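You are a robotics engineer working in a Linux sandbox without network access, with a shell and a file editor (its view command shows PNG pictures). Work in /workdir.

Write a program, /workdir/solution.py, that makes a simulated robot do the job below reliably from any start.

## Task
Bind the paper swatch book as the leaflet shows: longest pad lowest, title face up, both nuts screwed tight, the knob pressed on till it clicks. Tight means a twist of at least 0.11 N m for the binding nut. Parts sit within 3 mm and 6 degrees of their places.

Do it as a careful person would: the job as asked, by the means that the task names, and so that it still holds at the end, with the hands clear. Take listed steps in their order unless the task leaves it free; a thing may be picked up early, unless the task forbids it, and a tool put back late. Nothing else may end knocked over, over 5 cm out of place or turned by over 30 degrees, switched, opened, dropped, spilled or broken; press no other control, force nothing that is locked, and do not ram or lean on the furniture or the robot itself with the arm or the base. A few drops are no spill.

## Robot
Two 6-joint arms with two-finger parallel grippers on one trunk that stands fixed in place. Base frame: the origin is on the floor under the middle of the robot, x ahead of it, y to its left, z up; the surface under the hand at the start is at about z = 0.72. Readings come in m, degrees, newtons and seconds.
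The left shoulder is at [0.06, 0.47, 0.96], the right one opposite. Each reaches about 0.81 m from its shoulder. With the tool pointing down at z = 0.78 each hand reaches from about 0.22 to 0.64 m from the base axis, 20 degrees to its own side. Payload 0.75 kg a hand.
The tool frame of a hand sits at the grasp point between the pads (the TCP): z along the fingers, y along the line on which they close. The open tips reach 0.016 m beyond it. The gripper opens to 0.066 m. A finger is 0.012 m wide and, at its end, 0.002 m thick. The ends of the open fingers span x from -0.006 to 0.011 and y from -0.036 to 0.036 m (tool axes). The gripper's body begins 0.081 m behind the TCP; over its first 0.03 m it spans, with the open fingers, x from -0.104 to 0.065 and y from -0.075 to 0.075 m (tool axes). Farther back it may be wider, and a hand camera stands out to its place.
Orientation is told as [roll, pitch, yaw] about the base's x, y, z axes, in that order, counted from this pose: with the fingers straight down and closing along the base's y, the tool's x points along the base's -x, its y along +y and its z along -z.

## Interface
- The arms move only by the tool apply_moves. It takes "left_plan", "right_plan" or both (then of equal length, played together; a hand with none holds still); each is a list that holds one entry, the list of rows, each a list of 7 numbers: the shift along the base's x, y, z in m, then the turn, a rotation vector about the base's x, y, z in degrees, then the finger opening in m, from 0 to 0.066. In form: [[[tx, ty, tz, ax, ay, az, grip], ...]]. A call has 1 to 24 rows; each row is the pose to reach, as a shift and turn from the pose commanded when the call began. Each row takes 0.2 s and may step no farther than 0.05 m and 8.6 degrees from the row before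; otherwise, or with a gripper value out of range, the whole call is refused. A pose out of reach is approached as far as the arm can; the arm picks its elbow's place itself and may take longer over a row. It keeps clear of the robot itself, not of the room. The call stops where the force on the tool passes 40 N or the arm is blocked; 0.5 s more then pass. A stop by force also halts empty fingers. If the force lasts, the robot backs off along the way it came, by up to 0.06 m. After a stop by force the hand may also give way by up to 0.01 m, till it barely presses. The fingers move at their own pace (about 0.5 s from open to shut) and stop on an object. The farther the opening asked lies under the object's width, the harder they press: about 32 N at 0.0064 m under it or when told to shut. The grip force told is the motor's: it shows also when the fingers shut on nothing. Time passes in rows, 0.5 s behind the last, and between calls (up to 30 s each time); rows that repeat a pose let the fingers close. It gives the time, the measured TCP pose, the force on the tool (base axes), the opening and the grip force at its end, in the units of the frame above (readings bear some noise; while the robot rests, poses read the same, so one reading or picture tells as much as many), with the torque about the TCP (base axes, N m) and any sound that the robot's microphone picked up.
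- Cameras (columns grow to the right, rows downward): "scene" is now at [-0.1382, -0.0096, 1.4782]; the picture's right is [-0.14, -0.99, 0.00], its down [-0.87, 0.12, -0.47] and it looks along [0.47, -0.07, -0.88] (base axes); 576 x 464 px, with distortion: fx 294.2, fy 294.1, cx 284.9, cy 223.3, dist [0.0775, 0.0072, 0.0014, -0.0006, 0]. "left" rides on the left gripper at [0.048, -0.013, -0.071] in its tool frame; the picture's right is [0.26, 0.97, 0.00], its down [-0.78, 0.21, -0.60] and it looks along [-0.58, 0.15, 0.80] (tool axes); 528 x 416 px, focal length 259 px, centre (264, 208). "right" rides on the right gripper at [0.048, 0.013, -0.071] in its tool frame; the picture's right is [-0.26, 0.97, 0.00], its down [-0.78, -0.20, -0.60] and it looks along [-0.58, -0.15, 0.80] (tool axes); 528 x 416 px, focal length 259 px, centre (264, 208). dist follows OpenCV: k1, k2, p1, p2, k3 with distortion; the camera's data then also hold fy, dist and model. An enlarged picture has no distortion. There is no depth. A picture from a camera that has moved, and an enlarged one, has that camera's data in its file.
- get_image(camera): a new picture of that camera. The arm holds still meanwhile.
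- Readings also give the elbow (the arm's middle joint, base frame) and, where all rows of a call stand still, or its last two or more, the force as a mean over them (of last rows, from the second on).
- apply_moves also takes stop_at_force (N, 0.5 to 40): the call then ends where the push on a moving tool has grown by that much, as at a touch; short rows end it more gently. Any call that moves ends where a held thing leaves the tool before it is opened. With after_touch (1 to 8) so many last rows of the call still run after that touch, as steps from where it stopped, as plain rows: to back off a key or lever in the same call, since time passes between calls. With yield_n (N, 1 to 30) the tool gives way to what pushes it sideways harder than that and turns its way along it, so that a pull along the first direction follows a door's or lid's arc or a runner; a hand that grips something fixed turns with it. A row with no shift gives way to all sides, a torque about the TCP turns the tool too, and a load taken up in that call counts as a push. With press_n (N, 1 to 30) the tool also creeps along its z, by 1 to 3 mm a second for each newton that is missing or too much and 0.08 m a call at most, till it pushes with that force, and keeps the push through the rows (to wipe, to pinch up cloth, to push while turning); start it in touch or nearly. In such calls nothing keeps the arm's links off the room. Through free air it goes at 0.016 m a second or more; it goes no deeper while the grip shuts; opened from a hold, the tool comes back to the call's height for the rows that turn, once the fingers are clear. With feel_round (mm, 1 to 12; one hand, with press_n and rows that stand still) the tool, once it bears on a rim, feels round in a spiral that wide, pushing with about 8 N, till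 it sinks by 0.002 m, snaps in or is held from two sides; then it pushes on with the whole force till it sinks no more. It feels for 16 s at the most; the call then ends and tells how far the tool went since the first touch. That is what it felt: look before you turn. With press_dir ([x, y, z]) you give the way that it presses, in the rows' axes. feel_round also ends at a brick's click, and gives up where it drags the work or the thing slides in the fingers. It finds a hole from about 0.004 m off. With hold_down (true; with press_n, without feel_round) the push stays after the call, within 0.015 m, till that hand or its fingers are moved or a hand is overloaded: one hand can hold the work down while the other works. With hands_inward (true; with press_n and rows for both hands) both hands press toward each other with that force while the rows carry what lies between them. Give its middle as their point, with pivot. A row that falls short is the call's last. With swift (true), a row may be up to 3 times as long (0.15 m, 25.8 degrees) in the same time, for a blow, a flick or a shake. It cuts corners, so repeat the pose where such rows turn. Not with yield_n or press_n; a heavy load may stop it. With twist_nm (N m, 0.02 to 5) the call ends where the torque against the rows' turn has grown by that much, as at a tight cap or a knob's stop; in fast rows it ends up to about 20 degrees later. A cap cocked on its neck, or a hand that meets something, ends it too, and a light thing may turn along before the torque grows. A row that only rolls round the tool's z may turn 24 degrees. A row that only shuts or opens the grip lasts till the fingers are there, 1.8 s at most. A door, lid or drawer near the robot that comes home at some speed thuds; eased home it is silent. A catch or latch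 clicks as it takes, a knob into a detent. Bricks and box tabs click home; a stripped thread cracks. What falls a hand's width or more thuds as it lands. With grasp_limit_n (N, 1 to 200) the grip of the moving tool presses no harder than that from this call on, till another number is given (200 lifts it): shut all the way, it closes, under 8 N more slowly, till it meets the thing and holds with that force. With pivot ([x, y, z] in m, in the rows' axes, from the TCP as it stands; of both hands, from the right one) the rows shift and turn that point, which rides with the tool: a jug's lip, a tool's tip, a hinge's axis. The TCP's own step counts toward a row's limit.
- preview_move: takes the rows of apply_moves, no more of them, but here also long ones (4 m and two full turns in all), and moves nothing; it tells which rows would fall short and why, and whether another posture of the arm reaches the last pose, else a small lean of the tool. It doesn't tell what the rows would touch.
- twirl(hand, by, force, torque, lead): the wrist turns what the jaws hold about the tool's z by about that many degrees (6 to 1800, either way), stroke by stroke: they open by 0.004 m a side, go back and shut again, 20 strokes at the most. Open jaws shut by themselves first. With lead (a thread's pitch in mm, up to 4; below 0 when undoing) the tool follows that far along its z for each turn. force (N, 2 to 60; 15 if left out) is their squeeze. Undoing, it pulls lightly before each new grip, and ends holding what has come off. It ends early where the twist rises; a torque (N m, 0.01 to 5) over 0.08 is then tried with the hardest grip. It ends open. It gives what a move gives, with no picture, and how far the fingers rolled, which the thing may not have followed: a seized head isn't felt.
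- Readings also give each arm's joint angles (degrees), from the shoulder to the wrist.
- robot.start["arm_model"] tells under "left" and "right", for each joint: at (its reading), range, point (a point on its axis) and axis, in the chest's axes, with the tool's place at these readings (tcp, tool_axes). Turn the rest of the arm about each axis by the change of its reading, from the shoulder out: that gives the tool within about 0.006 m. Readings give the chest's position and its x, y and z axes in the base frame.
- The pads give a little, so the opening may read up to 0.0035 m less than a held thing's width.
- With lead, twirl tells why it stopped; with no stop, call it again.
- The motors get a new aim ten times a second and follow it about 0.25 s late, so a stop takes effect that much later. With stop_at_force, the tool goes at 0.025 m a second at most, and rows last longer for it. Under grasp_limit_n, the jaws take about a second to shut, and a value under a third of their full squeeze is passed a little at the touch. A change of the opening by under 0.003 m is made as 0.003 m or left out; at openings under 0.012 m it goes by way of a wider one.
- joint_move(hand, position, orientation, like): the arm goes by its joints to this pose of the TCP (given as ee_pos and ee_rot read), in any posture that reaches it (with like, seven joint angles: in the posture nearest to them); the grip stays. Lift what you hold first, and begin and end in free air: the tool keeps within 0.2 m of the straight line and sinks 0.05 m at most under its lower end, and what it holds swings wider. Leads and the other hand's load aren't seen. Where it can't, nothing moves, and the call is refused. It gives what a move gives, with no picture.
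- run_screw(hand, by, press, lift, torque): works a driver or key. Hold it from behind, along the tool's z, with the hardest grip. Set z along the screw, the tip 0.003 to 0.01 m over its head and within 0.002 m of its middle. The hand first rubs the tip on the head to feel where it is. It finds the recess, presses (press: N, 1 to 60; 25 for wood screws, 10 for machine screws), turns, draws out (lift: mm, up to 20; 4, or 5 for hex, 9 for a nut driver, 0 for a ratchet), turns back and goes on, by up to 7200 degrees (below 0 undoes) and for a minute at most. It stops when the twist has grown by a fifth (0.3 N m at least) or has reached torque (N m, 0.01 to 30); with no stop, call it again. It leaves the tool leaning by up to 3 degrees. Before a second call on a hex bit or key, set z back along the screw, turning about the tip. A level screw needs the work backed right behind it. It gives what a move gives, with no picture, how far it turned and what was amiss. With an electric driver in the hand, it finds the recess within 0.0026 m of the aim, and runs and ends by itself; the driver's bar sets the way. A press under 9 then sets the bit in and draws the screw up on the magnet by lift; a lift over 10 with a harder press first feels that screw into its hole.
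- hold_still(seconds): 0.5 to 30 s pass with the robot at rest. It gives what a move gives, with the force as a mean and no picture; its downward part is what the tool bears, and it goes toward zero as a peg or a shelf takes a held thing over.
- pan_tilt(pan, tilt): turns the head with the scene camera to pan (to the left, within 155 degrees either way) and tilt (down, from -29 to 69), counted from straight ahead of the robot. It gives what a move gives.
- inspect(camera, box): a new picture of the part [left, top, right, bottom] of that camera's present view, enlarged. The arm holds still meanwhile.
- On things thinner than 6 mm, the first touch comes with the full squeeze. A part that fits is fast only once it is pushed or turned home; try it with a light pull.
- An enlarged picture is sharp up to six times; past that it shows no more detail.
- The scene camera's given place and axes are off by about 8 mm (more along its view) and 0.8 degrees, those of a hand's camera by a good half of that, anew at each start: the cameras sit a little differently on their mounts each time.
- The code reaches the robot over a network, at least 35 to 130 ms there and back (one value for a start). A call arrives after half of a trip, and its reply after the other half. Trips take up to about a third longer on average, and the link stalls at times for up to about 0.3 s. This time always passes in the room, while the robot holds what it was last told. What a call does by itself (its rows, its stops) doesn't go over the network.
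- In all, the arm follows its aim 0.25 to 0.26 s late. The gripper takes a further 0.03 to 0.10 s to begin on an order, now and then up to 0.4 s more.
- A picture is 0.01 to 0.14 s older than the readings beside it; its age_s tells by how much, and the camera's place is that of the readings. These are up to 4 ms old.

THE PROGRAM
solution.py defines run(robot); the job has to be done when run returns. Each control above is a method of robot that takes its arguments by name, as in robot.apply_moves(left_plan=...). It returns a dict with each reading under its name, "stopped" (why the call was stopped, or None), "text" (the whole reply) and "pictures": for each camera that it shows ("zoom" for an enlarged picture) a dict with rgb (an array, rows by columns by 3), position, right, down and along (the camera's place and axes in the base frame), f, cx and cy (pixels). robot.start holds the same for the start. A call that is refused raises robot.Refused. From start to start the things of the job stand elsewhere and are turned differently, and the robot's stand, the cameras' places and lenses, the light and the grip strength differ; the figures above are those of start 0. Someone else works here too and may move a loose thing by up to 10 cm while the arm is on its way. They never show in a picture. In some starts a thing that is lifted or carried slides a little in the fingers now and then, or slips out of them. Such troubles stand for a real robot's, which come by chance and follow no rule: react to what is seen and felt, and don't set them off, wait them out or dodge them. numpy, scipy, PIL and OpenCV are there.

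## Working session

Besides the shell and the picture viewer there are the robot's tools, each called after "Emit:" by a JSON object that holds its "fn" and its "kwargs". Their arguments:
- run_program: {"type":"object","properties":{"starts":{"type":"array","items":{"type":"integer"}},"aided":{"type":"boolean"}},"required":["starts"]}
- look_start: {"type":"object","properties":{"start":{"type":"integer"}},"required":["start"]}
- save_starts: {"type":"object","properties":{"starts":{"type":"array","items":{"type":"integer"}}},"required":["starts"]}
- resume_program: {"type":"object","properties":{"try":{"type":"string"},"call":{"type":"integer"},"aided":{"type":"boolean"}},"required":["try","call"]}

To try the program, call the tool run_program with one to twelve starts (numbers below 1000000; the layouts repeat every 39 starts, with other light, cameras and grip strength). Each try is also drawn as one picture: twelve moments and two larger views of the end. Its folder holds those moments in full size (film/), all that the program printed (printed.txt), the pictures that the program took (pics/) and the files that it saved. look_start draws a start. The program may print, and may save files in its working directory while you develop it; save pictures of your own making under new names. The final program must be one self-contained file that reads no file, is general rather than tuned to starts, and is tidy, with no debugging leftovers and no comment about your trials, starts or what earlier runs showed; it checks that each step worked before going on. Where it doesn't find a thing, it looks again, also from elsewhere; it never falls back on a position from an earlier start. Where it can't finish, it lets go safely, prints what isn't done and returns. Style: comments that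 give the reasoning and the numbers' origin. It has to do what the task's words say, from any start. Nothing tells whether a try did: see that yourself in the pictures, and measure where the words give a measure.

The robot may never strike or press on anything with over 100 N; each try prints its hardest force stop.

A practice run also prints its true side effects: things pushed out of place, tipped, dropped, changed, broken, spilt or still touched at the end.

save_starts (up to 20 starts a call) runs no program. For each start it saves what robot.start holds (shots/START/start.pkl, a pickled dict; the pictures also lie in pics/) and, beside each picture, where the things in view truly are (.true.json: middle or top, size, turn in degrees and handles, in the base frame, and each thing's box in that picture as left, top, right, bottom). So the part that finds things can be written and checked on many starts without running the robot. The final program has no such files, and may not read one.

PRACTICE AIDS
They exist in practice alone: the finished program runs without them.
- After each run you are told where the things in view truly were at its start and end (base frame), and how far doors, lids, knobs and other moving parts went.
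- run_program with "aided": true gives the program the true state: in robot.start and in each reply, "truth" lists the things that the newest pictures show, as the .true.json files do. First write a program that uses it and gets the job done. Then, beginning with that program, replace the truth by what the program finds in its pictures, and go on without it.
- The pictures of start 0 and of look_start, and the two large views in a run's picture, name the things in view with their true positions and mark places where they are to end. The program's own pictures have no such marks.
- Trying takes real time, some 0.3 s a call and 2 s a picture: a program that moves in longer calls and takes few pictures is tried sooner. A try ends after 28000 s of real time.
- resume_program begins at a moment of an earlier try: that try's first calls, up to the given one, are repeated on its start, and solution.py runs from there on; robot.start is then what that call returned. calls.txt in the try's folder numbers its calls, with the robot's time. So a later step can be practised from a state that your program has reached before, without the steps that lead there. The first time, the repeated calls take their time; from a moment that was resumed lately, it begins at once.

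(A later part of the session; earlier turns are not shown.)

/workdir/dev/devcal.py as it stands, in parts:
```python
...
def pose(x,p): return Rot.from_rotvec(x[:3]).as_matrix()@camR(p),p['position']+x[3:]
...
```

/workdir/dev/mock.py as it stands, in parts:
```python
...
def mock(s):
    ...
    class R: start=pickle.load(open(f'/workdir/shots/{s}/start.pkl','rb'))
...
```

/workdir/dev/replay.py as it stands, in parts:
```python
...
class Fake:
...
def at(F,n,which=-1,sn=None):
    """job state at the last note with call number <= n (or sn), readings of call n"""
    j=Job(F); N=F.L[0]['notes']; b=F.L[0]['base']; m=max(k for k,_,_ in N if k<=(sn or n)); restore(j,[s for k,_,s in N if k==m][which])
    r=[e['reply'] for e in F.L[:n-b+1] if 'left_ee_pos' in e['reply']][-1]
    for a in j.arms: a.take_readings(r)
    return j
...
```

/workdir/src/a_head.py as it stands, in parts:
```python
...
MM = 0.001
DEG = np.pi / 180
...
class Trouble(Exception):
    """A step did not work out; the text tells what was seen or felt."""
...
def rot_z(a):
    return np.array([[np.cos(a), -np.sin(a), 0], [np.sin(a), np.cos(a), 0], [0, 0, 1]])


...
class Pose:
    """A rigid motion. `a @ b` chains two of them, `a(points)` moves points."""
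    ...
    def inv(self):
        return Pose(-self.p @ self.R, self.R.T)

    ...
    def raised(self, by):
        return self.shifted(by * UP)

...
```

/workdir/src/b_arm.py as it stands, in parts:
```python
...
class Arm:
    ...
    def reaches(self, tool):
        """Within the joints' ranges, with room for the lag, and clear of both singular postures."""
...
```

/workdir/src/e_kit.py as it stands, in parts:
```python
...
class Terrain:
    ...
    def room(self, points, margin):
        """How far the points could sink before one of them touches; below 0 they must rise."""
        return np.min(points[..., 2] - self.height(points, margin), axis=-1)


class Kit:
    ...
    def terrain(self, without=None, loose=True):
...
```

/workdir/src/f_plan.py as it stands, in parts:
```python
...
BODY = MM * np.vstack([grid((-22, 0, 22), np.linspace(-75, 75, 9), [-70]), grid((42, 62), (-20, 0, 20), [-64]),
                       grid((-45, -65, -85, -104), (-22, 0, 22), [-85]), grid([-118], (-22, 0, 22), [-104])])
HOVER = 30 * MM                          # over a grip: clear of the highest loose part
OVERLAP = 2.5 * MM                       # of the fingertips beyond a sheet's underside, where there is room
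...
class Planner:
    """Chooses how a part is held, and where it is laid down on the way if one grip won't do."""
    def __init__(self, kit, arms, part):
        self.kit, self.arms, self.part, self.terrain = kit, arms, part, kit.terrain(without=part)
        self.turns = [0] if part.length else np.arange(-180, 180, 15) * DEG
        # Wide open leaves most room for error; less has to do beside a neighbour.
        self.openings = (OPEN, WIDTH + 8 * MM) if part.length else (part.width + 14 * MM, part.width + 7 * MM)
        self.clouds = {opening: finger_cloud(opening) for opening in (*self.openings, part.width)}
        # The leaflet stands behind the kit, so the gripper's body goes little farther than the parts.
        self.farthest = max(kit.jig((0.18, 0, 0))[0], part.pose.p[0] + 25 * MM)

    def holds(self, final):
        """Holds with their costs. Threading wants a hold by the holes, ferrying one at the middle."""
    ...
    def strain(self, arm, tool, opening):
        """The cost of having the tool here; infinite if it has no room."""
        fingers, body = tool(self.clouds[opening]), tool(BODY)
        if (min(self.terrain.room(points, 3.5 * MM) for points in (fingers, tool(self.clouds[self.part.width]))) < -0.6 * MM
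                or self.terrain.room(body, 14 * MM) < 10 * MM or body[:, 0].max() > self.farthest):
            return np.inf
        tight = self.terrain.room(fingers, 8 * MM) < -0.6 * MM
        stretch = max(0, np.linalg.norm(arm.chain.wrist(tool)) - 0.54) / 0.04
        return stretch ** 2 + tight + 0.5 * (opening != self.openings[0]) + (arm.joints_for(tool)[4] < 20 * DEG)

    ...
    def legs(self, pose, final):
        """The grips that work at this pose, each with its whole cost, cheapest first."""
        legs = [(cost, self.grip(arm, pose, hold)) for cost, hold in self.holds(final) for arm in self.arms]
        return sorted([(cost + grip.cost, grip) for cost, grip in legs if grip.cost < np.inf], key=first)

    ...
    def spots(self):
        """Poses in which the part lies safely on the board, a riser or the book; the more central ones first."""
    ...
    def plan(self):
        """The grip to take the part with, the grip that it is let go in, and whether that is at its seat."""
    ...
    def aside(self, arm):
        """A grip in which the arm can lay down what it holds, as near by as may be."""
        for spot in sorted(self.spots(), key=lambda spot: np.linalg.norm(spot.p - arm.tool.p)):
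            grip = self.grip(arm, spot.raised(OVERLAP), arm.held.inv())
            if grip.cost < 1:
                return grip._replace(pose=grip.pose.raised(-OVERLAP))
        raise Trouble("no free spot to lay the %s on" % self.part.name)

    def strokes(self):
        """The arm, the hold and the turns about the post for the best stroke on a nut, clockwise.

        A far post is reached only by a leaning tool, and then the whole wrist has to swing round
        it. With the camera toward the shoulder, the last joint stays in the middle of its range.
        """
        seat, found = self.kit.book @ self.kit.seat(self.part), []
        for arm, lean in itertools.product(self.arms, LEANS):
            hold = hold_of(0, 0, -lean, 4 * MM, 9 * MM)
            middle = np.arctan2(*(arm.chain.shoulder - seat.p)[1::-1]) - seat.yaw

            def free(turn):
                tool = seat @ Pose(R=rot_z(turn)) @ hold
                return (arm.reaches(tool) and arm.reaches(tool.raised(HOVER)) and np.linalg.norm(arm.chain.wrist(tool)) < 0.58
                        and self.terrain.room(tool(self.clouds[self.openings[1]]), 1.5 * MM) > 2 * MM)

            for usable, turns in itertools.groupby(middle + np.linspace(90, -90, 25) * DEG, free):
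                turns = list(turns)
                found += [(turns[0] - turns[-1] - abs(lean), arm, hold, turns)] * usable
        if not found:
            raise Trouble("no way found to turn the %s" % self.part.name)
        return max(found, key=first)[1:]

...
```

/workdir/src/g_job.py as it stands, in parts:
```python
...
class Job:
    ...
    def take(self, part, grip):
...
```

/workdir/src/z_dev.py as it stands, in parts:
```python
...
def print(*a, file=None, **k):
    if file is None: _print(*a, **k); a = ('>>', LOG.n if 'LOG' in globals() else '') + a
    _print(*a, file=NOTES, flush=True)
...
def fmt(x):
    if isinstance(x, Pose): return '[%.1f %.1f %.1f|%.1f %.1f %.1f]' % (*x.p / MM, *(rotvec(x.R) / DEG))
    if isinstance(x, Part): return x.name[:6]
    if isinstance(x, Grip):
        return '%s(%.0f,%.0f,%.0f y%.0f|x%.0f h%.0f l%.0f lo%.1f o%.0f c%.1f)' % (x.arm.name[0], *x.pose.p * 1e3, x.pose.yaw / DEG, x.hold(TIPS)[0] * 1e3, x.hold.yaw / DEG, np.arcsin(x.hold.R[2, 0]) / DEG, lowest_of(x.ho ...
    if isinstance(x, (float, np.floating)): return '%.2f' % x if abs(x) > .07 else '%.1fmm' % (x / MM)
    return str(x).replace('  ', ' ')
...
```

```bash
cd /workdir; cat dev/replay.py dev/calls.py dev/t20.py dev/nlib.py dev/mock.py; ls runs | tail -8; ls runs/$(ls runs | tail -1)
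```

```text
import pickle,sys,glob,time
for f in sorted(glob.glob('/workdir/src/[a-y]_*.py')): exec(compile(open(f).read(),f,'exec'))
np.set_printoptions(precision=2,suppress=True,linewidth=200)
class Fake:
    class Refused(Exception): pass
    def __init__(s,d,pics=True):
        d=glob.glob('/workdir/runs/'+d+'*')[0] if not d.startswith('/') else d
        s.L=pickle.load(open(d+'/log.pkl','rb')); s.i=0
        for e in s.L if pics else s.L[:1]:
            for p in e['reply'].get('pictures',{}).values(): p['rgb']=np.ascontiguousarray(cv2.imdecode(p['rgb'],1)[...,::-1 if s.L[0].get('jpg') else 1])
        s.start=s.L[0]['reply']
    def __getattr__(s,fn):
        def call(**k):
            s.i+=1; e=s.L[s.i]; assert e['fn']==fn,(s.i,e['fn'],fn)
            if 'refused' in e: raise s.Refused(e['refused'])
            return e['reply']
        return call
def views_of(F,arms,upto=10**9):
    V=[]
    for i,e in enumerate(F.L[1:upto],1):
        r=e['reply']
        if 'left_ee_pos' in r:
            for a in arms.values(): a.take_readings(r)
        if e['fn'] in('get_image','inspect'):
            v=View(arms[e['k']['camera']],list(r['pictures'].values())[0]); v.n=i; v.truth=r.get('truth'); V.append(v)
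    return V
def truth_of(F,upto=45):
    T={}
    for e in F.L[:upto]:
        for t in e['reply'].get('truth',[]): T[(t['name'],tuple(t['centre']))]=t
    return list(T.values())
def overlay(v,items,s=1):
    im=cv2.resize(v.rgb,None,fx=s,fy=s,interpolation=cv2.INTER_CUBIC)
    for pose,ol in items:
        P,px,n,real=v.edges(pose,ol,.5*MM)
        if not len(P): continue
        ok=real&(np.abs(misses(v,pose,P,px,n))<.9)
        for u,k in zip(v.project(pose(P)),ok): cv2.circle(im,(int((u[0]*s-.5)*16),int((u[1]*s-.5)*16)),14,(0,255,0) if k else (255,0,255),-1,cv2.LINE_AA,4)
    return im
def save(ims,cols=3,name='/workdir/v.png'):
    h,w=ims[0].shape[:2]; W=np.zeros((h*((len(ims)+cols-1)//cols),w*min(cols,len(ims)),3),np.uint8)
    for i,m in enumerate(ims): W[h*(i//cols):h*(i//cols)+m.shape[0],w*(i%cols):w*(i%cols)+m.shape[1]]=m
    cv2.imwrite(name,W[...,::-1])

_z=open('/workdir/src/z_dev.py').read()
exec(_z[_z.index('def fmt'):_z.index('def note')]); exec(_z[_z.index('def pk'):_z.index('_init = ')])
def note(*a): print(*map(fmt,[x for x in a if not isinstance(x,Arm)]))
def at(F,n,which=-1,sn=None):
    """job state at the last note with call number <= n (or sn), readings of call n"""
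    j=Job(F); N=F.L[0]['notes']; b=F.L[0]['base']; m=max(k for k,_,_ in N if k<=(sn or n)); restore(j,[s for k,_,s in N if k==m][which])
    r=[e['reply'] for e in F.L[:n-b+1] if 'left_ee_pos' in e['reply']][-1]
    for a in j.arms: a.take_readings(r)
    return j
def view_at(F,j,n):
    e=F.L[n-F.L[0]['base']]; return View(j.arms[e['k']['camera']=='right'],list(e['reply']['pictures'].values())[0])
exec(open('/workdir/dev/replay.py').read())
np.set_printoptions(precision=1,suppress=True,linewidth=200)
F=Fake(sys.argv[1],False); a,b=int(sys.argv[2]),int(sys.argv[3]); base=F.L[0]['base']
for n in range(a,min(b+1,len(F.L)+base)):
    e=F.L[n-base]; r=e['reply']; k=e['k']
    if 'left_ee_pos' not in r: print(n,e['fn'],e.get('refused','')); continue
    h=k.get('hand') or ('left' if 'left_plan' in k else 'right'); rows=k.get(h+'_plan',[[[0]*7]])[0]
    row=np.array(rows[-1])
    print(n,e['fn'][:5],h[0],len(rows),row[:3]*1e3,row[3:6],'|',np.array(r[h+'_ee_pos'])*1e3,r[h+'_ee_rot'],'F',r[h+'_ft_force'],'T',r[h+'_ft_torque'],'w%.1f'%(r[h+'_grip_width']*1e3),r['stopped'] or '')
exec(open('/workdir/dev/replay.py').read())
ims=[]
for d in('035_start0','035_start11','035_start22'):
    F=Fake(d)
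    for n,name,st in F.L[0]['notes']:
        if name!='book' or max(a['part'] or 0 for a in st['arms'])<11: continue
        j=at(F,n); arm=j.active; v=view_at(F,j,n); T=F.L[n]['reply']['truth']; pose=arm.tool@arm.held
        t=[t for t in T if t['name']=='binding nut' and t['centre'][2]>.77][0]; s=[t for t in T if t['name']=='spine strip']
        rel=j.kit.book.inv()@pose
        print(d[4:],n,'est centre-strip',(rel((0,0,.0065))-(0,0,.0456))/MM,'tilt %.1f'%(pose.tilt/DEG),'true',s and (np.array(t['centre'])-s[0]['centre'])/MM,t['tilt'])
        ims.append(overlay(v,[(pose,nut_outline),(j.kit.book,posts_outline(.011))]))
save(ims[:6],3)
LOUD=1
def strokes(j, part):
    pl = Planner(j.kit, j.arms, part); seat = j.kit.book @ j.kit.seat(part); out=[]
    H = np.arange(-180, 180, 5) * DEG
    for arm in j.arms:
      for lean in DEG*np.array([0,-10,-20,-25,-30,-35]):
        hold = hold_of(0, 0, lean, 4*MM, 9*MM)
        tools=[seat @ Pose(R=rot_z(h)) @ hold for h in H]
        ok = [arm.reaches(t) and np.linalg.norm(arm.chain.wrist(t))<.58 and pl.terrain.room(t(finger_cloud(part.width+6*MM)),1.5*MM)>2*MM and t(BODY)[:,0].max()<pl.farthest for t in tools]
        s=''.join('x' if o else '.' for o in ok); run=max((s+s).split('.'),key=len); i=(s+s).index(run)
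        out.append(((min(len(run),len(H))-1)*5-abs(lean)/DEG*2, arm, lean, H[0]+i*5*DEG,(min(len(run),len(H))-1)*5*DEG, hold))
    return max(out,key=first)
def tr(name):
    T=[t for e in LOG.log[::-1] if 'truth' in e['reply'] for t in e['reply']['truth'] if t['name']==name][:2]
    return [(t['centre'],t['yaw'],t['tilt']) for t in T if t['centre'][2]>.75][:1]
def extra(r): return [l for l in r['text'].split('\n') if not l.startswith(('left','right','chest','head','time'))]
exec(open('/workdir/dev/replay.py').read())
import json
OFF=[(-49,222),(-53,-134),(-57,-310),(-61,310),(-65,134),(-69,-222),(113,310),(117,134),(121,-222),(126,-134),(130,222)]
def mock(s):
    T={}
    for f in glob.glob(f'/workdir/shots/{s}/pics/*.true.json')+glob.glob(f'/workdir/shots/{s}/*.true.json'):
        d=json.load(open(f)); d=d if isinstance(d,list) else d.get('things',d)
        for t in d: T[(t['name'],tuple(t.get('centre',t.get('top',[]))))]=t
    b=[k[1] for k in T if k[0]=='posted back cover']; b=b[0] if b else (.44,-.025)
    class R: start=pickle.load(open(f'/workdir/shots/{s}/start.pkl','rb'))
    arms=[Arm(R,h) for h in('left','right')]; K=Kit(); K.jig=K.book=flat(b[0]+.074,b[1],.729)
    for p,(x,y) in zip(K.sheets,OFF): p.pose=flat(b[0]+x*MM+p.length/2-HEAD,b[1]+y*MM,.739)
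    K.risers=[s.riser() for s in K.sheets]
    for p,k in zip(K.nuts,[k for k in T if k[0]=='binding nut']): p.pose=flat(*k[1][:2],.729 if k[1][2]>.73 else .72)
    for k in T:
        if k[0]=='pull knob': K.knob.pose=flat(*k[1][:2],.729 if k[1][2]>.73 else .72)
    return K,arms
def gs(g):
    t=g.pose@g.hold; tip=g.hold(TIPS); return '%s(%.0f,%.0f,%.0f y%.0f|x%.0f h%.0f l%.0f o%.0f c%.1f)'%(g.arm.name[0],*g.pose.p*1e3,g.pose.yaw/DEG,tip[0]*1e3,np.arctan2(g.hold.R[1,0],g.hold.R[0,0])/DEG,np.arcsin(g.hold.R[2,0])/DEG,g.opening*1e3,g.cost)
if __name__=='__main__':
  for s in map(int,sys.argv[1:]):
    K,arms=mock(s); print(s,K.book.p)
    for p in K.parts:
        if p.pose is None: continue
        for leg in range(3):
            t0=time.time()
            try: take,give,last=Planner(K,arms,p).plan()
            except Trouble as e: print('  ',e); break
            if not last or leg or not p.length: print('  ',p.name[:6],gs(take),'->',gs(give),round(time.time()-t0,1))
            p.pose=give.pose
            if last: break
        p.pose=K.book@K.seat(p); p.fitted=True
031_start20
032_start20
033_start20
034_start20
035_start0
035_start10
035_start11
035_start22
calls.txt
film
film.png
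log.pkl
notes.txt
pics
printed.txt
solution.py
```

```bash
cd /workdir; python3 - <<'E'
import re
s=open('src/f_plan.py').read()
s=s.replace("""                turns = list(turns)
                found += [(turns[0] - turns[-1] - abs(lean), arm, hold, turns)] * usable
""","""                if usable:
                    turns = list(turns)
                    found.append((turns[0] - turns[-1] - abs(lean), arm, hold, turns))
""")
open('src/f_plan.py','w').write(s)
E
tail -12 runs/035_start10/notes.txt; cat > dev/t21.py <<'E'
exec(open('/workdir/dev/replay.py').read())
F=Fake('035_start10',False); n=F.L[0]['notes'][-1][0]; j=at(F,n); K=j.kit
for p in K.parts[-3:]: print(p.name,fmt(p.pose))
part=K.nuts[0]; P=Planner(K,j.arms,part); print('farthest',P.farthest)
seat=K.book@K.seat(part)
print('lasts',[(round(c,1),fmt(g)) for c,g in P.legs(seat.raised(OVERLAP+MM),True)][:4])
print('firsts',[(round(c,1),fmt(g)) for c,g in P.legs(part.pose,False)][:4])
for arm in j.arms:
  for c,hold in P.holds(False):
    out=''
    for t in P.turns:
        tool=part.pose@Pose(R=rot_z(t))@hold
        if not(arm.reaches(tool) and arm.reaches(tool.raised(HOVER))): out+='.'; continue
        body=tool(BODY)
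        out+='F' if body[:,0].max()>P.farthest else 'b' if P.terrain.room(body,14*MM)<10*MM else 'x' if P.strain(arm,tool,P.openings[1])<np.inf else 'f'
    print(arm.name,round(np.arcsin(hold.R[2,0])/DEG),out)
print(len(P.spots()))
E
python3 dev/t21.py
```

```text
>> 468 no way found to bring the first nut to its place; trying again
>> 469 no way found to bring the first nut to its place; trying again
>> 470 no way found to bring the first nut to its place; trying again
>> 471 no way found to bring the first nut to its place; trying again
>> 472 no way found to bring the first nut to its place; trying again
>> 473 no way found to bring the first nut to its place; trying again
>> 474 no way found to bring the first nut to its place; trying again
>> 475 no way found to bring the first nut to its place; trying again
>> 476 no way found to bring the first nut to its place; trying again
>> 477 Stopped: the first nut could not be fitted.
>> 478 Not fitted: first nut, second nut, knob.
>> 478 cpu 36
first nut [613.6 -121.0 722.4|0.0 -0.0 -0.0]
second nut [590.0 -66.4 722.1|0.0 -0.0 0.0]
knob [510.9 -544.3 722.6|0.0 -0.0 0.0]
farthest 0.6439326152445833
lasts [(np.float64(0.0), 'r(463,-160,781 y-90|x1 h0 l10 lo3.5 o30 c0.0)'), (np.float64(0.0), 'r(463,-160,781 y-75|x1 h0 l15 lo3.5 o30 c0.0)'), (np.float64(0.2), 'r(463,-160,781 y-180|x0 h0 l0 lo3.5 o30 c0.0)'), (np.float64(0.2), 'r(463,-160,781 y-60|x1 h0 l20 lo3.5 o30 c0.0)')]
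firsts []
left 0 ........................
left 10 ........................
left 15 ........................
left 20 ........................
left 25 ........................
left 30 ........................
left 35 ........................
left 40 ........................
left -10 ........................
right 0 ........................
right 10 ........................
right 15 ........................
right 20 .............F.F........
right 25 ............bb.FF.......
right 30 ............bb.FFF......
right 35 ...........bbb.FFF......
right 40 ...........bbbbbFF......
right -10 ........................
173
```

```bash
cd /workdir; cat > dev/t22.py <<'E'
import json,glob
for s in range(39):
    T={}
    for f in glob.glob(f'/workdir/shots/{s}/pics/*.true.json')+glob.glob(f'/workdir/shots/{s}/*.true.json'):
        d=json.load(open(f)); d=d if isinstance(d,list) else d.get('things',d)
        for t in d: T[(t['name'],tuple(t.get('centre',t.get('top',[]))))]=t
    if s==10:
        for k,t in T.items():
            if 'pad' not in k[0]: print({a:b for a,b in t.items() if 'box' not in a})
    b=[k[1] for k in T if k[0]=='posted back cover']
    print(s,b and b[0][:2],[(k[0][:4],[round(x*1e3) for x in k[1]],t.get('yaw')) for k,t in T.items() if any(w in k[0] for w in('nut','knob','leaf'))])
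E
python3 dev/t22.py | cut -c1-260
```

```text
0 (0.39, -0.125) [('bind', [431, -296, 735], -164.0), ('bind', [579, -422, 726], 31.0), ('pull', [478, -491, 737], -32.0)]
1 (0.39, -0.075) [('bind', [580, 118, 726], 155.0), ('bind', [497, -80, 735], -179.0), ('pull', [579, -269, 728], -6.0)]
2 (0.39, -0.075) [('bind', [444, -341, 735], 75.0), ('bind', [579, 124, 726], 89.0)]
3 [] [('bind', [482, -110, 735], 52.0), ('bind', [516, 165, 735], 178.0), ('pull', [557, -363, 737], 165.0)]
4 (0.39, -0.075) [('bind', [576, 197, 726], -23.0), ('bind', [633, -105, 726], -40.0)]
5 (0.39, -0.075) [('bind', [593, 43, 726], 12.0), ('bind', [650, -186, 726], -26.0), ('pull', [410, -275, 737], -95.0)]
6 (0.39, -0.125) [('bind', [587, 9, 726], -114.0), ('bind', [580, -196, 726], -124.0), ('pull', [426, -457, 737], 123.0)]
7 (0.39, -0.075) [('bind', [593, -136, 726], 177.0), ('bind', [576, 201, 726], -105.0), ('pull', [401, -137, 737], -14.0)]
8 (0.39, -0.075) [('bind', [585, 109, 726], -94.0), ('bind', [415, -143, 735], -150.0), ('pull', [575, -57, 728], -138.0)]
9 (0.44, -0.125) [('bind', [569, -163, 735], -81.0), ('bind', [564, -44, 735], 111.0)]
{'name': 'front cover', 'centre': [0.516, -0.309, 0.74], 'size': [0.052, 0.068, 0.003], 'yaw': -90.0, 'tilt': 0, 'foot_top_z': [0.739, 0.742]}
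{'name': 'spine strip', 'centre': [0.52, 0.047, 0.74], 'size': [0.052, 0.024, 0.003], 'yaw': -90.0, 'tilt': 0, 'foot_top_z': [0.739, 0.742]}
{'name': 'binding nut', 'centre': [0.614, -0.121, 0.726], 'size': [0.016, 0.016, 0.013], 'yaw': -66.0, 'tilt': 0, 'foot_top_z': [0.72, 0.733]}
{'name': 'binding nut', 'centre': [0.591, -0.067, 0.726], 'size': [0.016, 0.016, 0.013], 'yaw': -107.0, 'tilt': 0, 'foot_top_z': [0.72, 0.733]}
{'name': 'pull knob', 'centre': [0.513, -0.54, 0.737], 'size': [0.018, 0.018, 0.017], 'yaw': -42.0, 'tilt': 0, 'foot_top_z': [0.729, 0.746]}
{'name': 'posted back cover', 'centre': [0.39, -0.175, 0.758], 'size': [0.052, 0.172, 0.057], 'yaw': -90.0, 'tilt': 0, 'foot_top_z': [0.729, 0.786]}
{'name': 'swatch kit board', 'centre': [0.41, -0.175, 0.729], 'size': [0.74, 0.3, 0.019], 'yaw': -90.0, 'tilt': 0, 'foot_top_z': [0.72, 0.739]}
10 (0.39, -0.175) [('bind', [614, -121, 726], -66.0), ('bind', [591, -67, 726], -107.0), ('pull', [513, -540, 737], -42.0)]
11 (0.39, -0.175) [('bind', [483, 26, 735], 30.0), ('bind', [584, -72, 726], -131.0), ('pull', [483, -525, 737], 120.0)]
12 (0.39, -0.075) [('bind', [498, 314, 726], -177.0), ('bind', [473, 108, 735], 38.0), ('pull', [577, -70, 728], -162.0)]
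13 (0.44, -0.075) [('bind', [462, -334, 735], -83.0), ('bind', [659, -206, 726], 97.0), ('pull', [443, -467, 728], -123.0)]
14 (0.39, -0.075) [('bind', [614, -192, 726], -71.0), ('bind', [456, 112, 735], -172.0), ('pull', [425, -154, 737], -92.0)]
15 (0.39, -0.075) [('bind', [505, -137, 735], -152.0), ('bind', [408, 51, 735], 171.0), ('pull', [602, -81, 728], -166.0)]
16 (0.39, -0.075) [('bind', [500, -80, 735], 69.0), ('pull', [406, -467, 728], 67.0), ('swat', [755, 188, 853], -88.0)]
17 (0.39, -0.075) [('bind', [612, -105, 726], 168.0), ('bind', [605, 66, 726], -74.0), ('pull', [610, -164, 728], 113.0)]
18 (0.39, -0.075) [('bind', [586, 220, 726], -16.0), ('bind', [395, -270, 735], 91.0), ('pull', [417, -150, 737], -84.0)]
19 (0.39, -0.075) [('bind', [451, -220, 735], -21.0), ('bind', [420, -144, 735], 145.0), ('pull', [462, -150, 737], 65.0)]
20 (0.44, -0.025) [('bind', [450, -79, 735], 150.0), ('bind', [553, 39, 735], -134.0), ('pull', [521, -76, 737], -100.0)]
21 (0.44, -0.075) [('bind', [510, 114, 735], -117.0), ('bind', [470, -277, 735], 58.0), ('pull', [487, -143, 737], 57.0)]
22 (0.44, -0.125) [('bind', [679, -139, 726], -37.0), ('bind', [539, -193, 735], 44.0), ('pull', [490, -485, 737], -112.0)]
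23 (0.44, -0.125) [('bind', [491, 133, 735], -115.0), ('bind', [636, -395, 726], -21.0)]
24 (0.39, -0.075) [('bind', [580, 164, 726], 176.0), ('bind', [385, -132, 735], 64.0), ('pull', [538, -437, 737], -174.0)]
25 (0.44, -0.125) [('bind', [488, -330, 735], 130.0), ('bind', [483, -180, 735], -49.0), ('pull', [573, -420, 737], -54.0)]
26 (0.44, -0.025) [('bind', [645, 239, 726], 155.0), ('bind', [597, -308, 735], -18.0)]
27 (0.39, -0.125) [('bind', [428, -338, 735], 128.0), ('bind', [501, -148, 735], 29.0), ('pull', [510, -459, 737], 135.0)]
28 (0.39, -0.075) [('bind', [593, 133, 726], 87.0), ('bind', [600, 90, 726], 129.0), ('pull', [637, -220, 728], 44.0)]
29 (0.44, -0.125) [('bind', [571, -99, 735], -35.0), ('pull', [490, -257, 737], -122.0)]
30 (0.44, -0.125) [('bind', [471, -332, 735], 13.0), ('bind', [626, -257, 726], -164.0), ('swat', [819, 65, 853], -90.0)]
31 (0.44, -0.075) [('bind', [629, -47, 726], -144.0), ('bind', [477, -291, 735], 89.0), ('pull', [560, -364, 737], -131.0)]
32 (0.39, -0.075) [('bind', [624, -83, 726], -136.0), ('bind', [598, -220, 726], 58.0), ('pull', [512, -386, 737], 159.0)]
33 (0.44, -0.025) [('bind', [502, -196, 735], -10.0), ('bind', [486, -340, 735], 4.0), ('pull', [628, -325, 728], -8.0)]
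34 (0.44, -0.125) [('bind', [573, -120, 735], -171.0), ('bind', [646, -218, 726], -164.0)]
35 (0.39, -0.075) [('bind', [644, -261, 726], -50.0), ('bind', [551, -96, 735], 11.0), ('pull', [418, -314, 737], -126.0)]
36 (0.44, -0.025) [('bind', [657, 100, 726], 88.0), ('bind', [567, -40, 735], -128.0)]
37 (0.44, -0.125) [('bind', [442, -179, 735], 18.0), ('bind', [629, -266, 726], -92.0), ('pull', [476, -444, 737], -105.0)]
38 (0.39, -0.175) [('bind', [577, 72, 726], 33.0), ('pull', [484, -253, 737], 150.0)]
```

View /workdir/runs/035_start10/film.png

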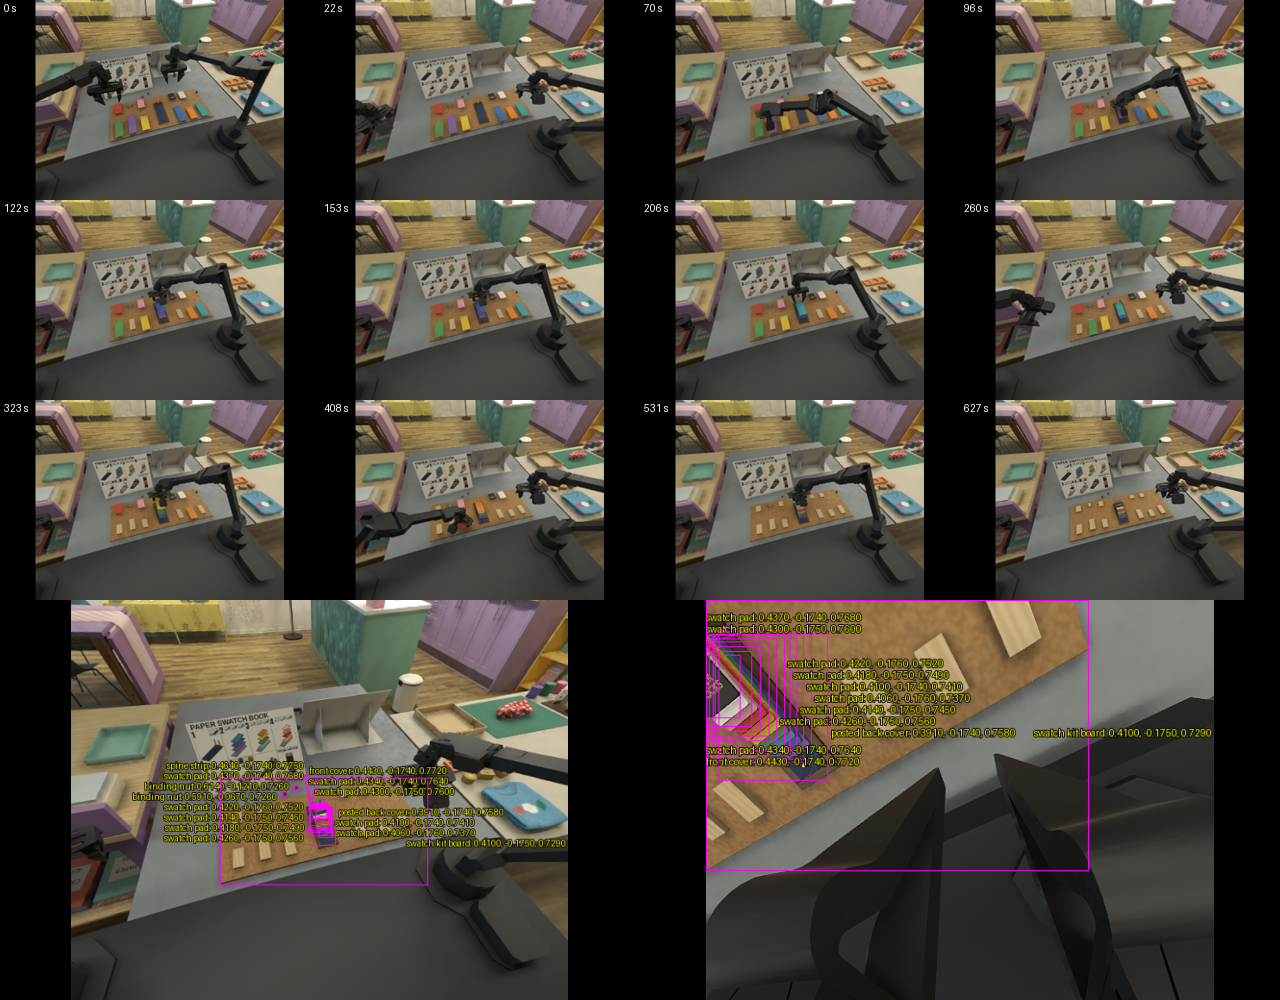

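```bash
cd /workdir; cat > dev/t22.py <<'E'
import json,glob
names={}
for s in range(39):
    for f in glob.glob(f'/workdir/shots/{s}/pics/*.true.json')+glob.glob(f'/workdir/shots/{s}/*.true.json'):
        d=json.load(open(f)); d=d if isinstance(d,list) else d.get('things',d)
        for t in d:
            names.setdefault(t['name'],set()).add(s)
            if 'leaf' in t['name']: print(s,{a:b for a,b in t.items() if 'box' not in a})
print({k:len(v) for k,v in names.items()})
E
python3 dev/t22.py | cut -c1-260; python3 - <<'E'
import cv2,glob,numpy as np
ims=[]
for s in range(39):
    f=glob.glob(f'/workdir/shots/{s}/pics/*scene.png'); im=cv2.imread(f[0]); ims.append(cv2.putText(im[30:290,110:470].copy(),str(s),(5,20),0,.7,(0,255,255),2))
for k in (0,1):
    sub=(ims[20*k:20*k+20]+[ims[0]*0])[:20]
    cv2.imwrite(f'/workdir/v{k+1}.png',np.vstack([np.hstack(sub[5*r:5*r+5]) for r in range(4)]))
E
```

```text
16 {'name': 'swatch book leaflet', 'centre': [0.755, 0.188, 0.853], 'size': [0.42, 0.193, 0.265], 'yaw': -88.0, 'tilt': 0, 'foot_top_z': [0.72, 0.985]}
16 {'name': 'swatch book leaflet', 'centre': [0.755, 0.188, 0.853], 'size': [0.42, 0.193, 0.265], 'yaw': -88.0, 'tilt': 0, 'foot_top_z': [0.72, 0.985]}
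16 {'name': 'swatch book leaflet', 'centre': [0.755, 0.188, 0.853], 'size': [0.42, 0.193, 0.265], 'yaw': -88.0, 'tilt': 0, 'foot_top_z': [0.72, 0.985]}
30 {'name': 'swatch book leaflet', 'centre': [0.819, 0.065, 0.853], 'size': [0.42, 0.193, 0.265], 'yaw': -90.0, 'tilt': 0, 'foot_top_z': [0.72, 0.985]}
30 {'name': 'swatch book leaflet', 'centre': [0.819, 0.065, 0.853], 'size': [0.42, 0.193, 0.265], 'yaw': -90.0, 'tilt': 0, 'foot_top_z': [0.72, 0.985]}
30 {'name': 'swatch book leaflet', 'centre': [0.819, 0.065, 0.853], 'size': [0.42, 0.193, 0.265], 'yaw': -90.0, 'tilt': 0, 'foot_top_z': [0.72, 0.985]}
{'swatch pad': 39, 'front cover': 39, 'spine strip': 39, 'binding nut': 39, 'pull knob': 31, 'posted back cover': 38, 'swatch kit board': 38, 'folded blue t-shirt': 1, 'round stamp': 1, 'swatch book leaflet': 2}
```

View /workdir/v1.png

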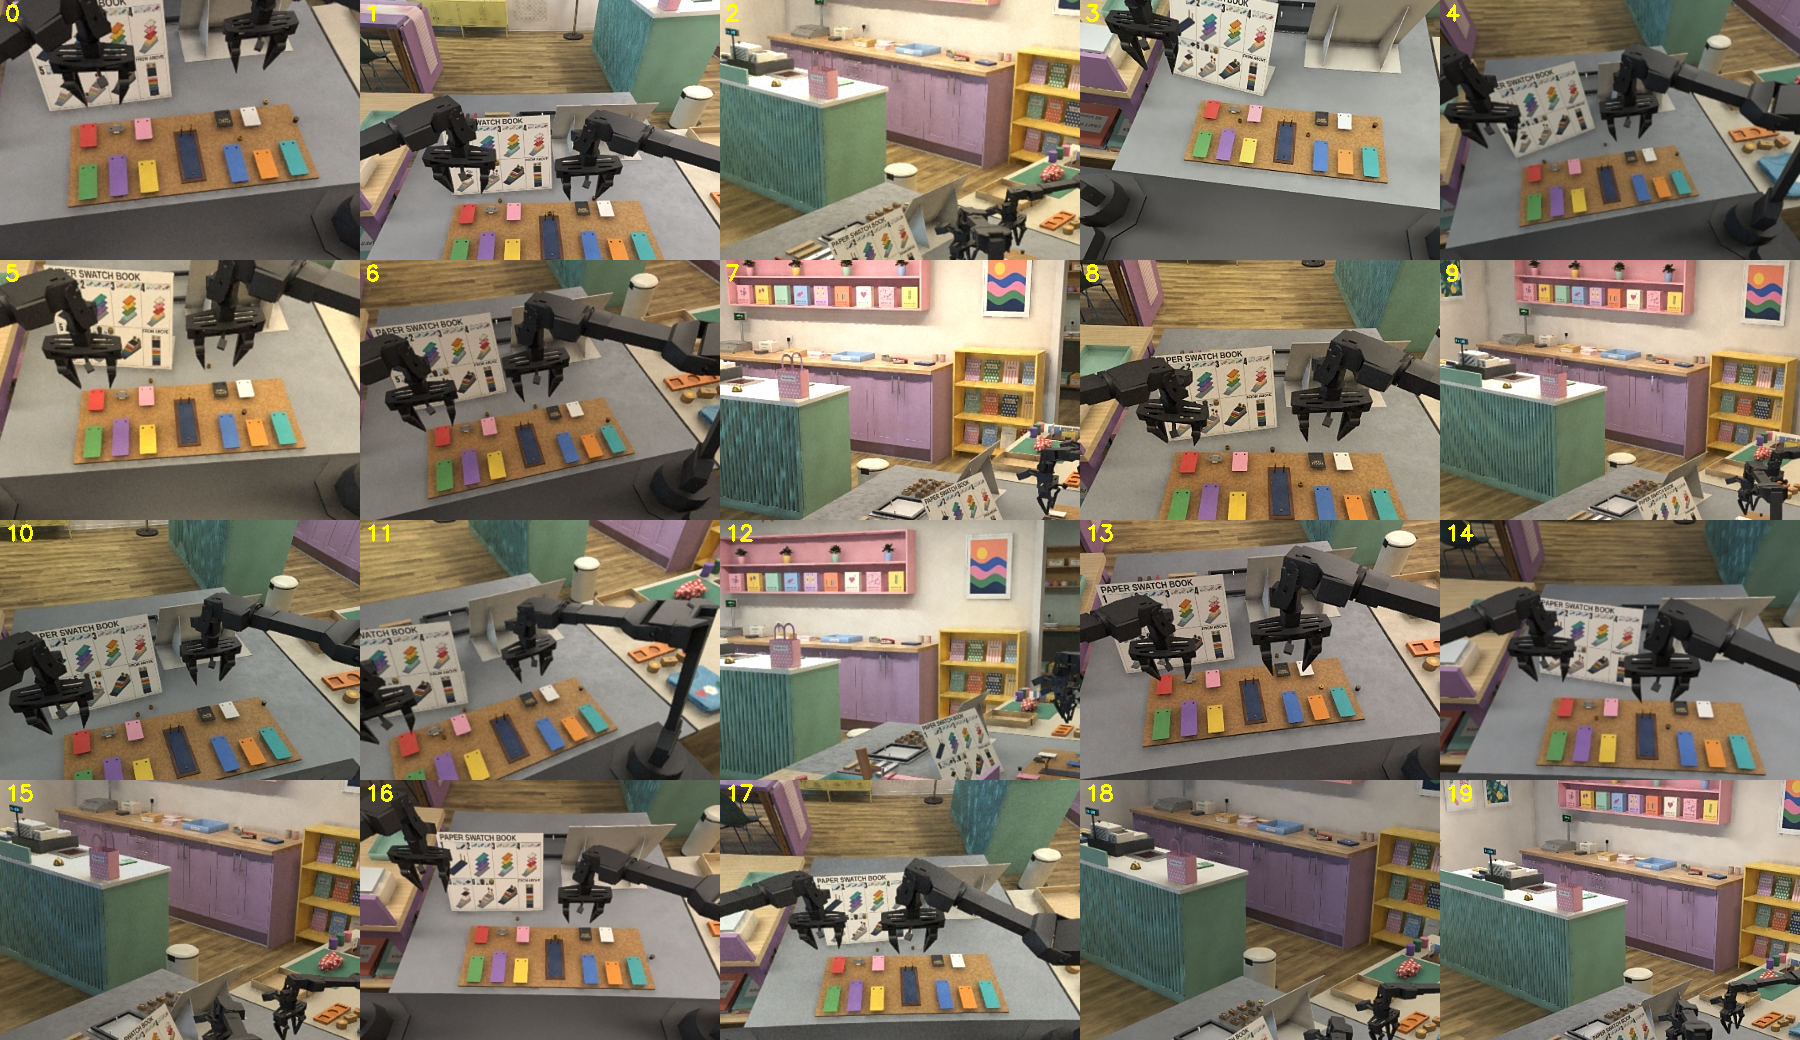

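```bash
cd /workdir; python3 - <<'E'
s=open('src/f_plan.py').read()
s=s.replace("""        # The leaflet stands behind the kit, so the gripper's body goes little farther than the parts.
        self.farthest = max(kit.jig((0.18, 0, 0))[0], part.pose.p[0] + 25 * MM)
""","""        # The leaflet leans back behind the kit, so the gripper's body goes little farther than the parts.
        self.farthest = max(kit.jig((0.17, 0, 0))[0], part.pose.p[0] + 15 * MM)
""")
s=s.replace("""        fingers, body = tool(self.clouds[opening]), tool(BODY)
""","""        fingers, body = tool(self.clouds[opening]), tool(BODY)
        beyond = max(0, body[:, 0].max() - self.farthest) / (15 * MM)
""")
s=s.replace("""< 10 * MM or body[:, 0].max() > self.farthest):""","""< 10 * MM or beyond > 2):""")
s=s.replace("""        return stretch ** 2 + tight + 0.5 *""","""        return stretch ** 2 + beyond ** 2 + tight + 0.5 *""")
s=s.replace("""        for spot in sorted(self.spots(), key=lambda spot: np.linalg.norm(spot.p - arm.tool.p)):
            grip = self.grip(arm, spot.raised(OVERLAP), arm.held.inv())
            if grip.cost < 1:
                return grip._replace(pose=grip.pose.raised(-OVERLAP))
        raise Trouble("no free spot to lay the %s on" % self.part.name)
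""","""        best = (np.inf, None)
        for way, spot in sorted(((np.linalg.norm(spot.p - arm.tool.p) / 0.1, spot) for spot in self.spots()), key=first):
            if way < best[0]:
                grip = self.grip(arm, spot.raised(OVERLAP), arm.held.inv())
                best = min(best, (way + grip.cost, grip), key=first)
        if not best[1]:
            raise Trouble("no free spot to lay the %s on" % self.part.name)
        return best[1]._replace(pose=best[1].pose.raised(-OVERLAP))
""")
open('src/f_plan.py','w').write(s)
E
cat > dev/t23.py <<'E'
exec(open('/workdir/dev/mock.py').read().split("if __name__")[0])
for s in map(int,sys.argv[1:]):
    K,arms=mock(s); out=''
    for p in K.sheets: p.pose=K.book@K.seat(p); p.fitted=True
    for p in K.parts[11:]:
        if p.pose is None: continue
        for leg in range(3):
            try: take,give,last=Planner(K,arms,p).plan()
            except Trouble as e: out+=' FAIL %s'%(p.pose.p*1e3); break
            out+=' %s%.0f/%.1f%s'%(take.arm.name[0],np.arcsin(take.hold.R[2,0])/DEG,take.cost+give.cost,'' if last else '>')
            p.pose=give.pose
            if last: break
        p.pose=K.book@K.seat(p)
        if p is not K.knob:
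            a,h,t=Planner(K,arms,p).strokes(); out+=' [%s l%.0f %.0f]'%(a.name[0],np.arcsin(h.R[2,0])/DEG,(t[0]-t[-1])/DEG)
        p.fitted=True; out+=' |'
    print(s,K.book.p[:2]*1e3,out,flush=True)
E
(python3 dev/t23.py $(seq 0 19) > a.txt &  python3 dev/t23.py $(seq 20 38) > b.txt; wait); cat a.txt b.txt; rm a.txt b.txt
```

```text
0 [ 464. -125.]  r10/0.0 [r l0 180] | r10/0.0 [r l0 180] | r10/0.0 |
1 [464. -75.]  l30/0.2 [r l0 180] | r0/2.3 [r l0 180] | r10/0.0 |
2 [464. -75.]  r10/0.0 [r l0 180] | l35/0.5 [r l0 180] |
3 [514. -25.]  r25/0.2 [r l-40 105] | l35/0.3 [r l-35 120] | r10/0.0 |
4 [464. -75.]  l30/0.2 [r l0 180] | r35/0.4 [r l0 180] |
5 [464. -75.]  l35/0.4 [r l0 180] | r30/0.1 [r l0 180] | r10/0.0 |
6 [ 464. -125.]  l35/2.1 [r l0 180] | r15/0.0 [r l0 180] | r10/0.0 |
7 [464. -75.]  r25/0.0 [r l0 180] | l35/0.5 [r l0 180] | r10/0.0 |
8 [464. -75.]  l30/0.2 [r l0 180] | r10/0.0 [r l0 180] | FAIL [575. -57. 720.] |
9 [ 514. -125.]  r15/0.0 [r l-10 165] | r25/0.9 [r l0 180] |
10 [ 464. -175.]  r35/0.5 [r l0 180] | r35/0.2 [r l0 180] | r10/0.0 |
11 [ 464. -175.]  r30/0.0 [r l0 180] | r25/0.8 [r l0 180] | r10/0.0 |
12 [464. -75.]  l30/0.2 [r l0 180] | l35/0.5 [r l0 180] | r20/2.5 |
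13 [514. -75.]  r20/0.0 [r l-30 135] | r30/0.1 [r l-20 150] | r10/0.0 |
14 [464. -75.]  r25/0.0 [r l0 180] | l35/0.5 [r l0 180] | r10/0.0 |
15 [464. -75.]  r10/0.0 [r l0 180] | r20/0.1 [r l0 180] | r30/0.3 |
16 [464. -75.]  r0/3.1 [r l0 180] | r10/0.0 |
17 [464. -75.]  r30/0.3 [r l0 180] | l35/0.9 [r l0 180] | r25/0.0 |
18 [464. -75.]  l30/0.2 [r l0 180] | r10/0.0 [r l0 180] | r10/0.0 |
19 [464. -75.]  r10/0.0 [r l0 180] | r10/0.0 [r l0 180] | r10/0.0 |
20 [514. -25.]  r25/0.2 [r l-40 105] | l35/0.3 [r l-35 120] | r20/0.0 |
21 [514. -75.]  l40/0.2 [r l-30 135] | r15/0.0 [r l-20 150] | r10/0.0 |
22 [ 514. -125.]  FAIL [ 679. -139.  720.] [r l-10 165] | r10/0.0 [r l0 180] | r10/0.0 |
23 [ 514. -125.]  l10/0.0> r10/0.0 [r l-10 165] | r10/0.0 [r l0 180] |
24 [464. -75.]  l30/0.2 [r l0 180] | r10/0.0 [r l0 180] | r10/0.0 |
25 [ 514. -125.]  r10/0.0 [r l-10 165] | r10/0.0 [r l0 180] | r10/0.0 |
26 [514. -25.]  l30/0.2 [r l-40 105] | r20/0.1 [r l-35 120] |
27 [ 464. -125.]  r10/0.0 [r l0 180] | r10/0.3 [r l0 180] | r10/0.0 |
28 [464. -75.]  l30/0.2 [r l0 180] | l35/0.5 [r l0 180] | r25/0.3 |
29 [ 514. -125.]  r20/0.2 [r l-10 165] | r10/0.0 |
30 [ 514. -125.]  r10/0.0 [r l-10 165] | r15/0.1 [r l0 180] |
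31 [514. -75.]  FAIL [629. -47. 720.] [r l-30 135] | r15/0.0 [r l-20 150] | r10/0.0 |
32 [464. -75.]  r35/0.3 [r l0 180] | r15/0.0 [r l0 180] | r10/0.0 |
33 [514. -25.]  r25/0.2 [r l-40 105] | r20/0.1 [r l-35 120] | r15/0.0 |
34 [ 514. -125.]  r20/0.1 [r l-10 165] | r25/0.0 [r l0 180] |
35 [464. -75.]  r25/0.2 [r l0 180] | r20/0.0 [r l0 180] | r10/0.0 |
36 [514. -25.]  FAIL [657. 100. 720.] [r l-40 105] | r35/1.5 [r l-35 120] |
37 [ 514. -125.]  r10/0.0 [r l-10 165] | r15/0.1 [r l0 180] | r10/0.0 |
38 [ 464. -175.]  l30/0.7> r10/0.0 [r l0 180] | r10/0.0 |
```

```bash
cd /workdir; cat > dev/t24.py <<'E'
exec(open('/workdir/dev/mock.py').read().split("if __name__")[0])
for s,i in ((8,13),(22,11),(31,11),(36,11)):
  K,arms=mock(s)
  for p in K.sheets: p.pose=K.book@K.seat(p); p.fitted=True
  part=K.parts[i]; P=Planner(K,arms,part); print(s,part.pose.p*1e3,K.book.p*1e3,P.farthest)
  for arm in arms:
   for c,hold in P.holds(False):
    out=''
    for t in P.turns:
        tool=part.pose@Pose(R=rot_z(t))@hold
        if not(arm.reaches(tool) and arm.reaches(tool.raised(HOVER))): continue
        body=tool(BODY)
        out+=' %d:F%d,b%d,f%d'%(round(t/DEG),(body[:,0].max()-P.farthest)/MM,P.terrain.room(body,14*MM)/MM,P.terrain.room(tool(P.clouds[P.openings[1]]),3.5*MM)/MM)
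    if out: print(' ',arm.name[0],round(np.arcsin(hold.R[2,0])/DEG),out)
E
python3 dev/t24.py
```

```text
8 [575. -57. 720.] [464. -75. 729.] 0.634
  r 20  30:F-22,b6,f0 45:F-12,b24,f-2
  r 25  15:F-32,b-3,f6 30:F-29,b-3,f0 45:F-17,b20,f-2 60:F-2,b20,f-2
  r 30  0:F-45,b-14,f6 15:F-40,b-14,f6 30:F-36,b-14,f3 45:F-22,b15,f-2 60:F-5,b15,f-2 75:F7,b15,f-2
  r 35  0:F-53,b-24,f6 15:F-48,b-24,f6 30:F-44,b-24,f3 45:F-27,b0,f0 60:F-9,b9,f-2 75:F5,b9,f-2
  r 40  0:F-61,b-34,f6 15:F-56,b-35,f5 30:F-51,b-34,f2 45:F-32,b-6,f0 60:F-12,b-6,f-2 75:F3,b0,f-2
22 [ 679. -139.  720.] [ 514. -125.  729.] 0.6940000000000001
  r 40  15:F-13,b-40,f3 45:F10,b-3,f3
31 [629. -47. 720.] [514. -75. 729.] 0.684
  r 40  30:F-48,b-40,f2 45:F-29,b-15,f0
36 [657. 100. 720.] [514. -25. 729.] 0.684
  l 40  -45:F-1,b-3,f3 -15:F-25,b6,f3
```

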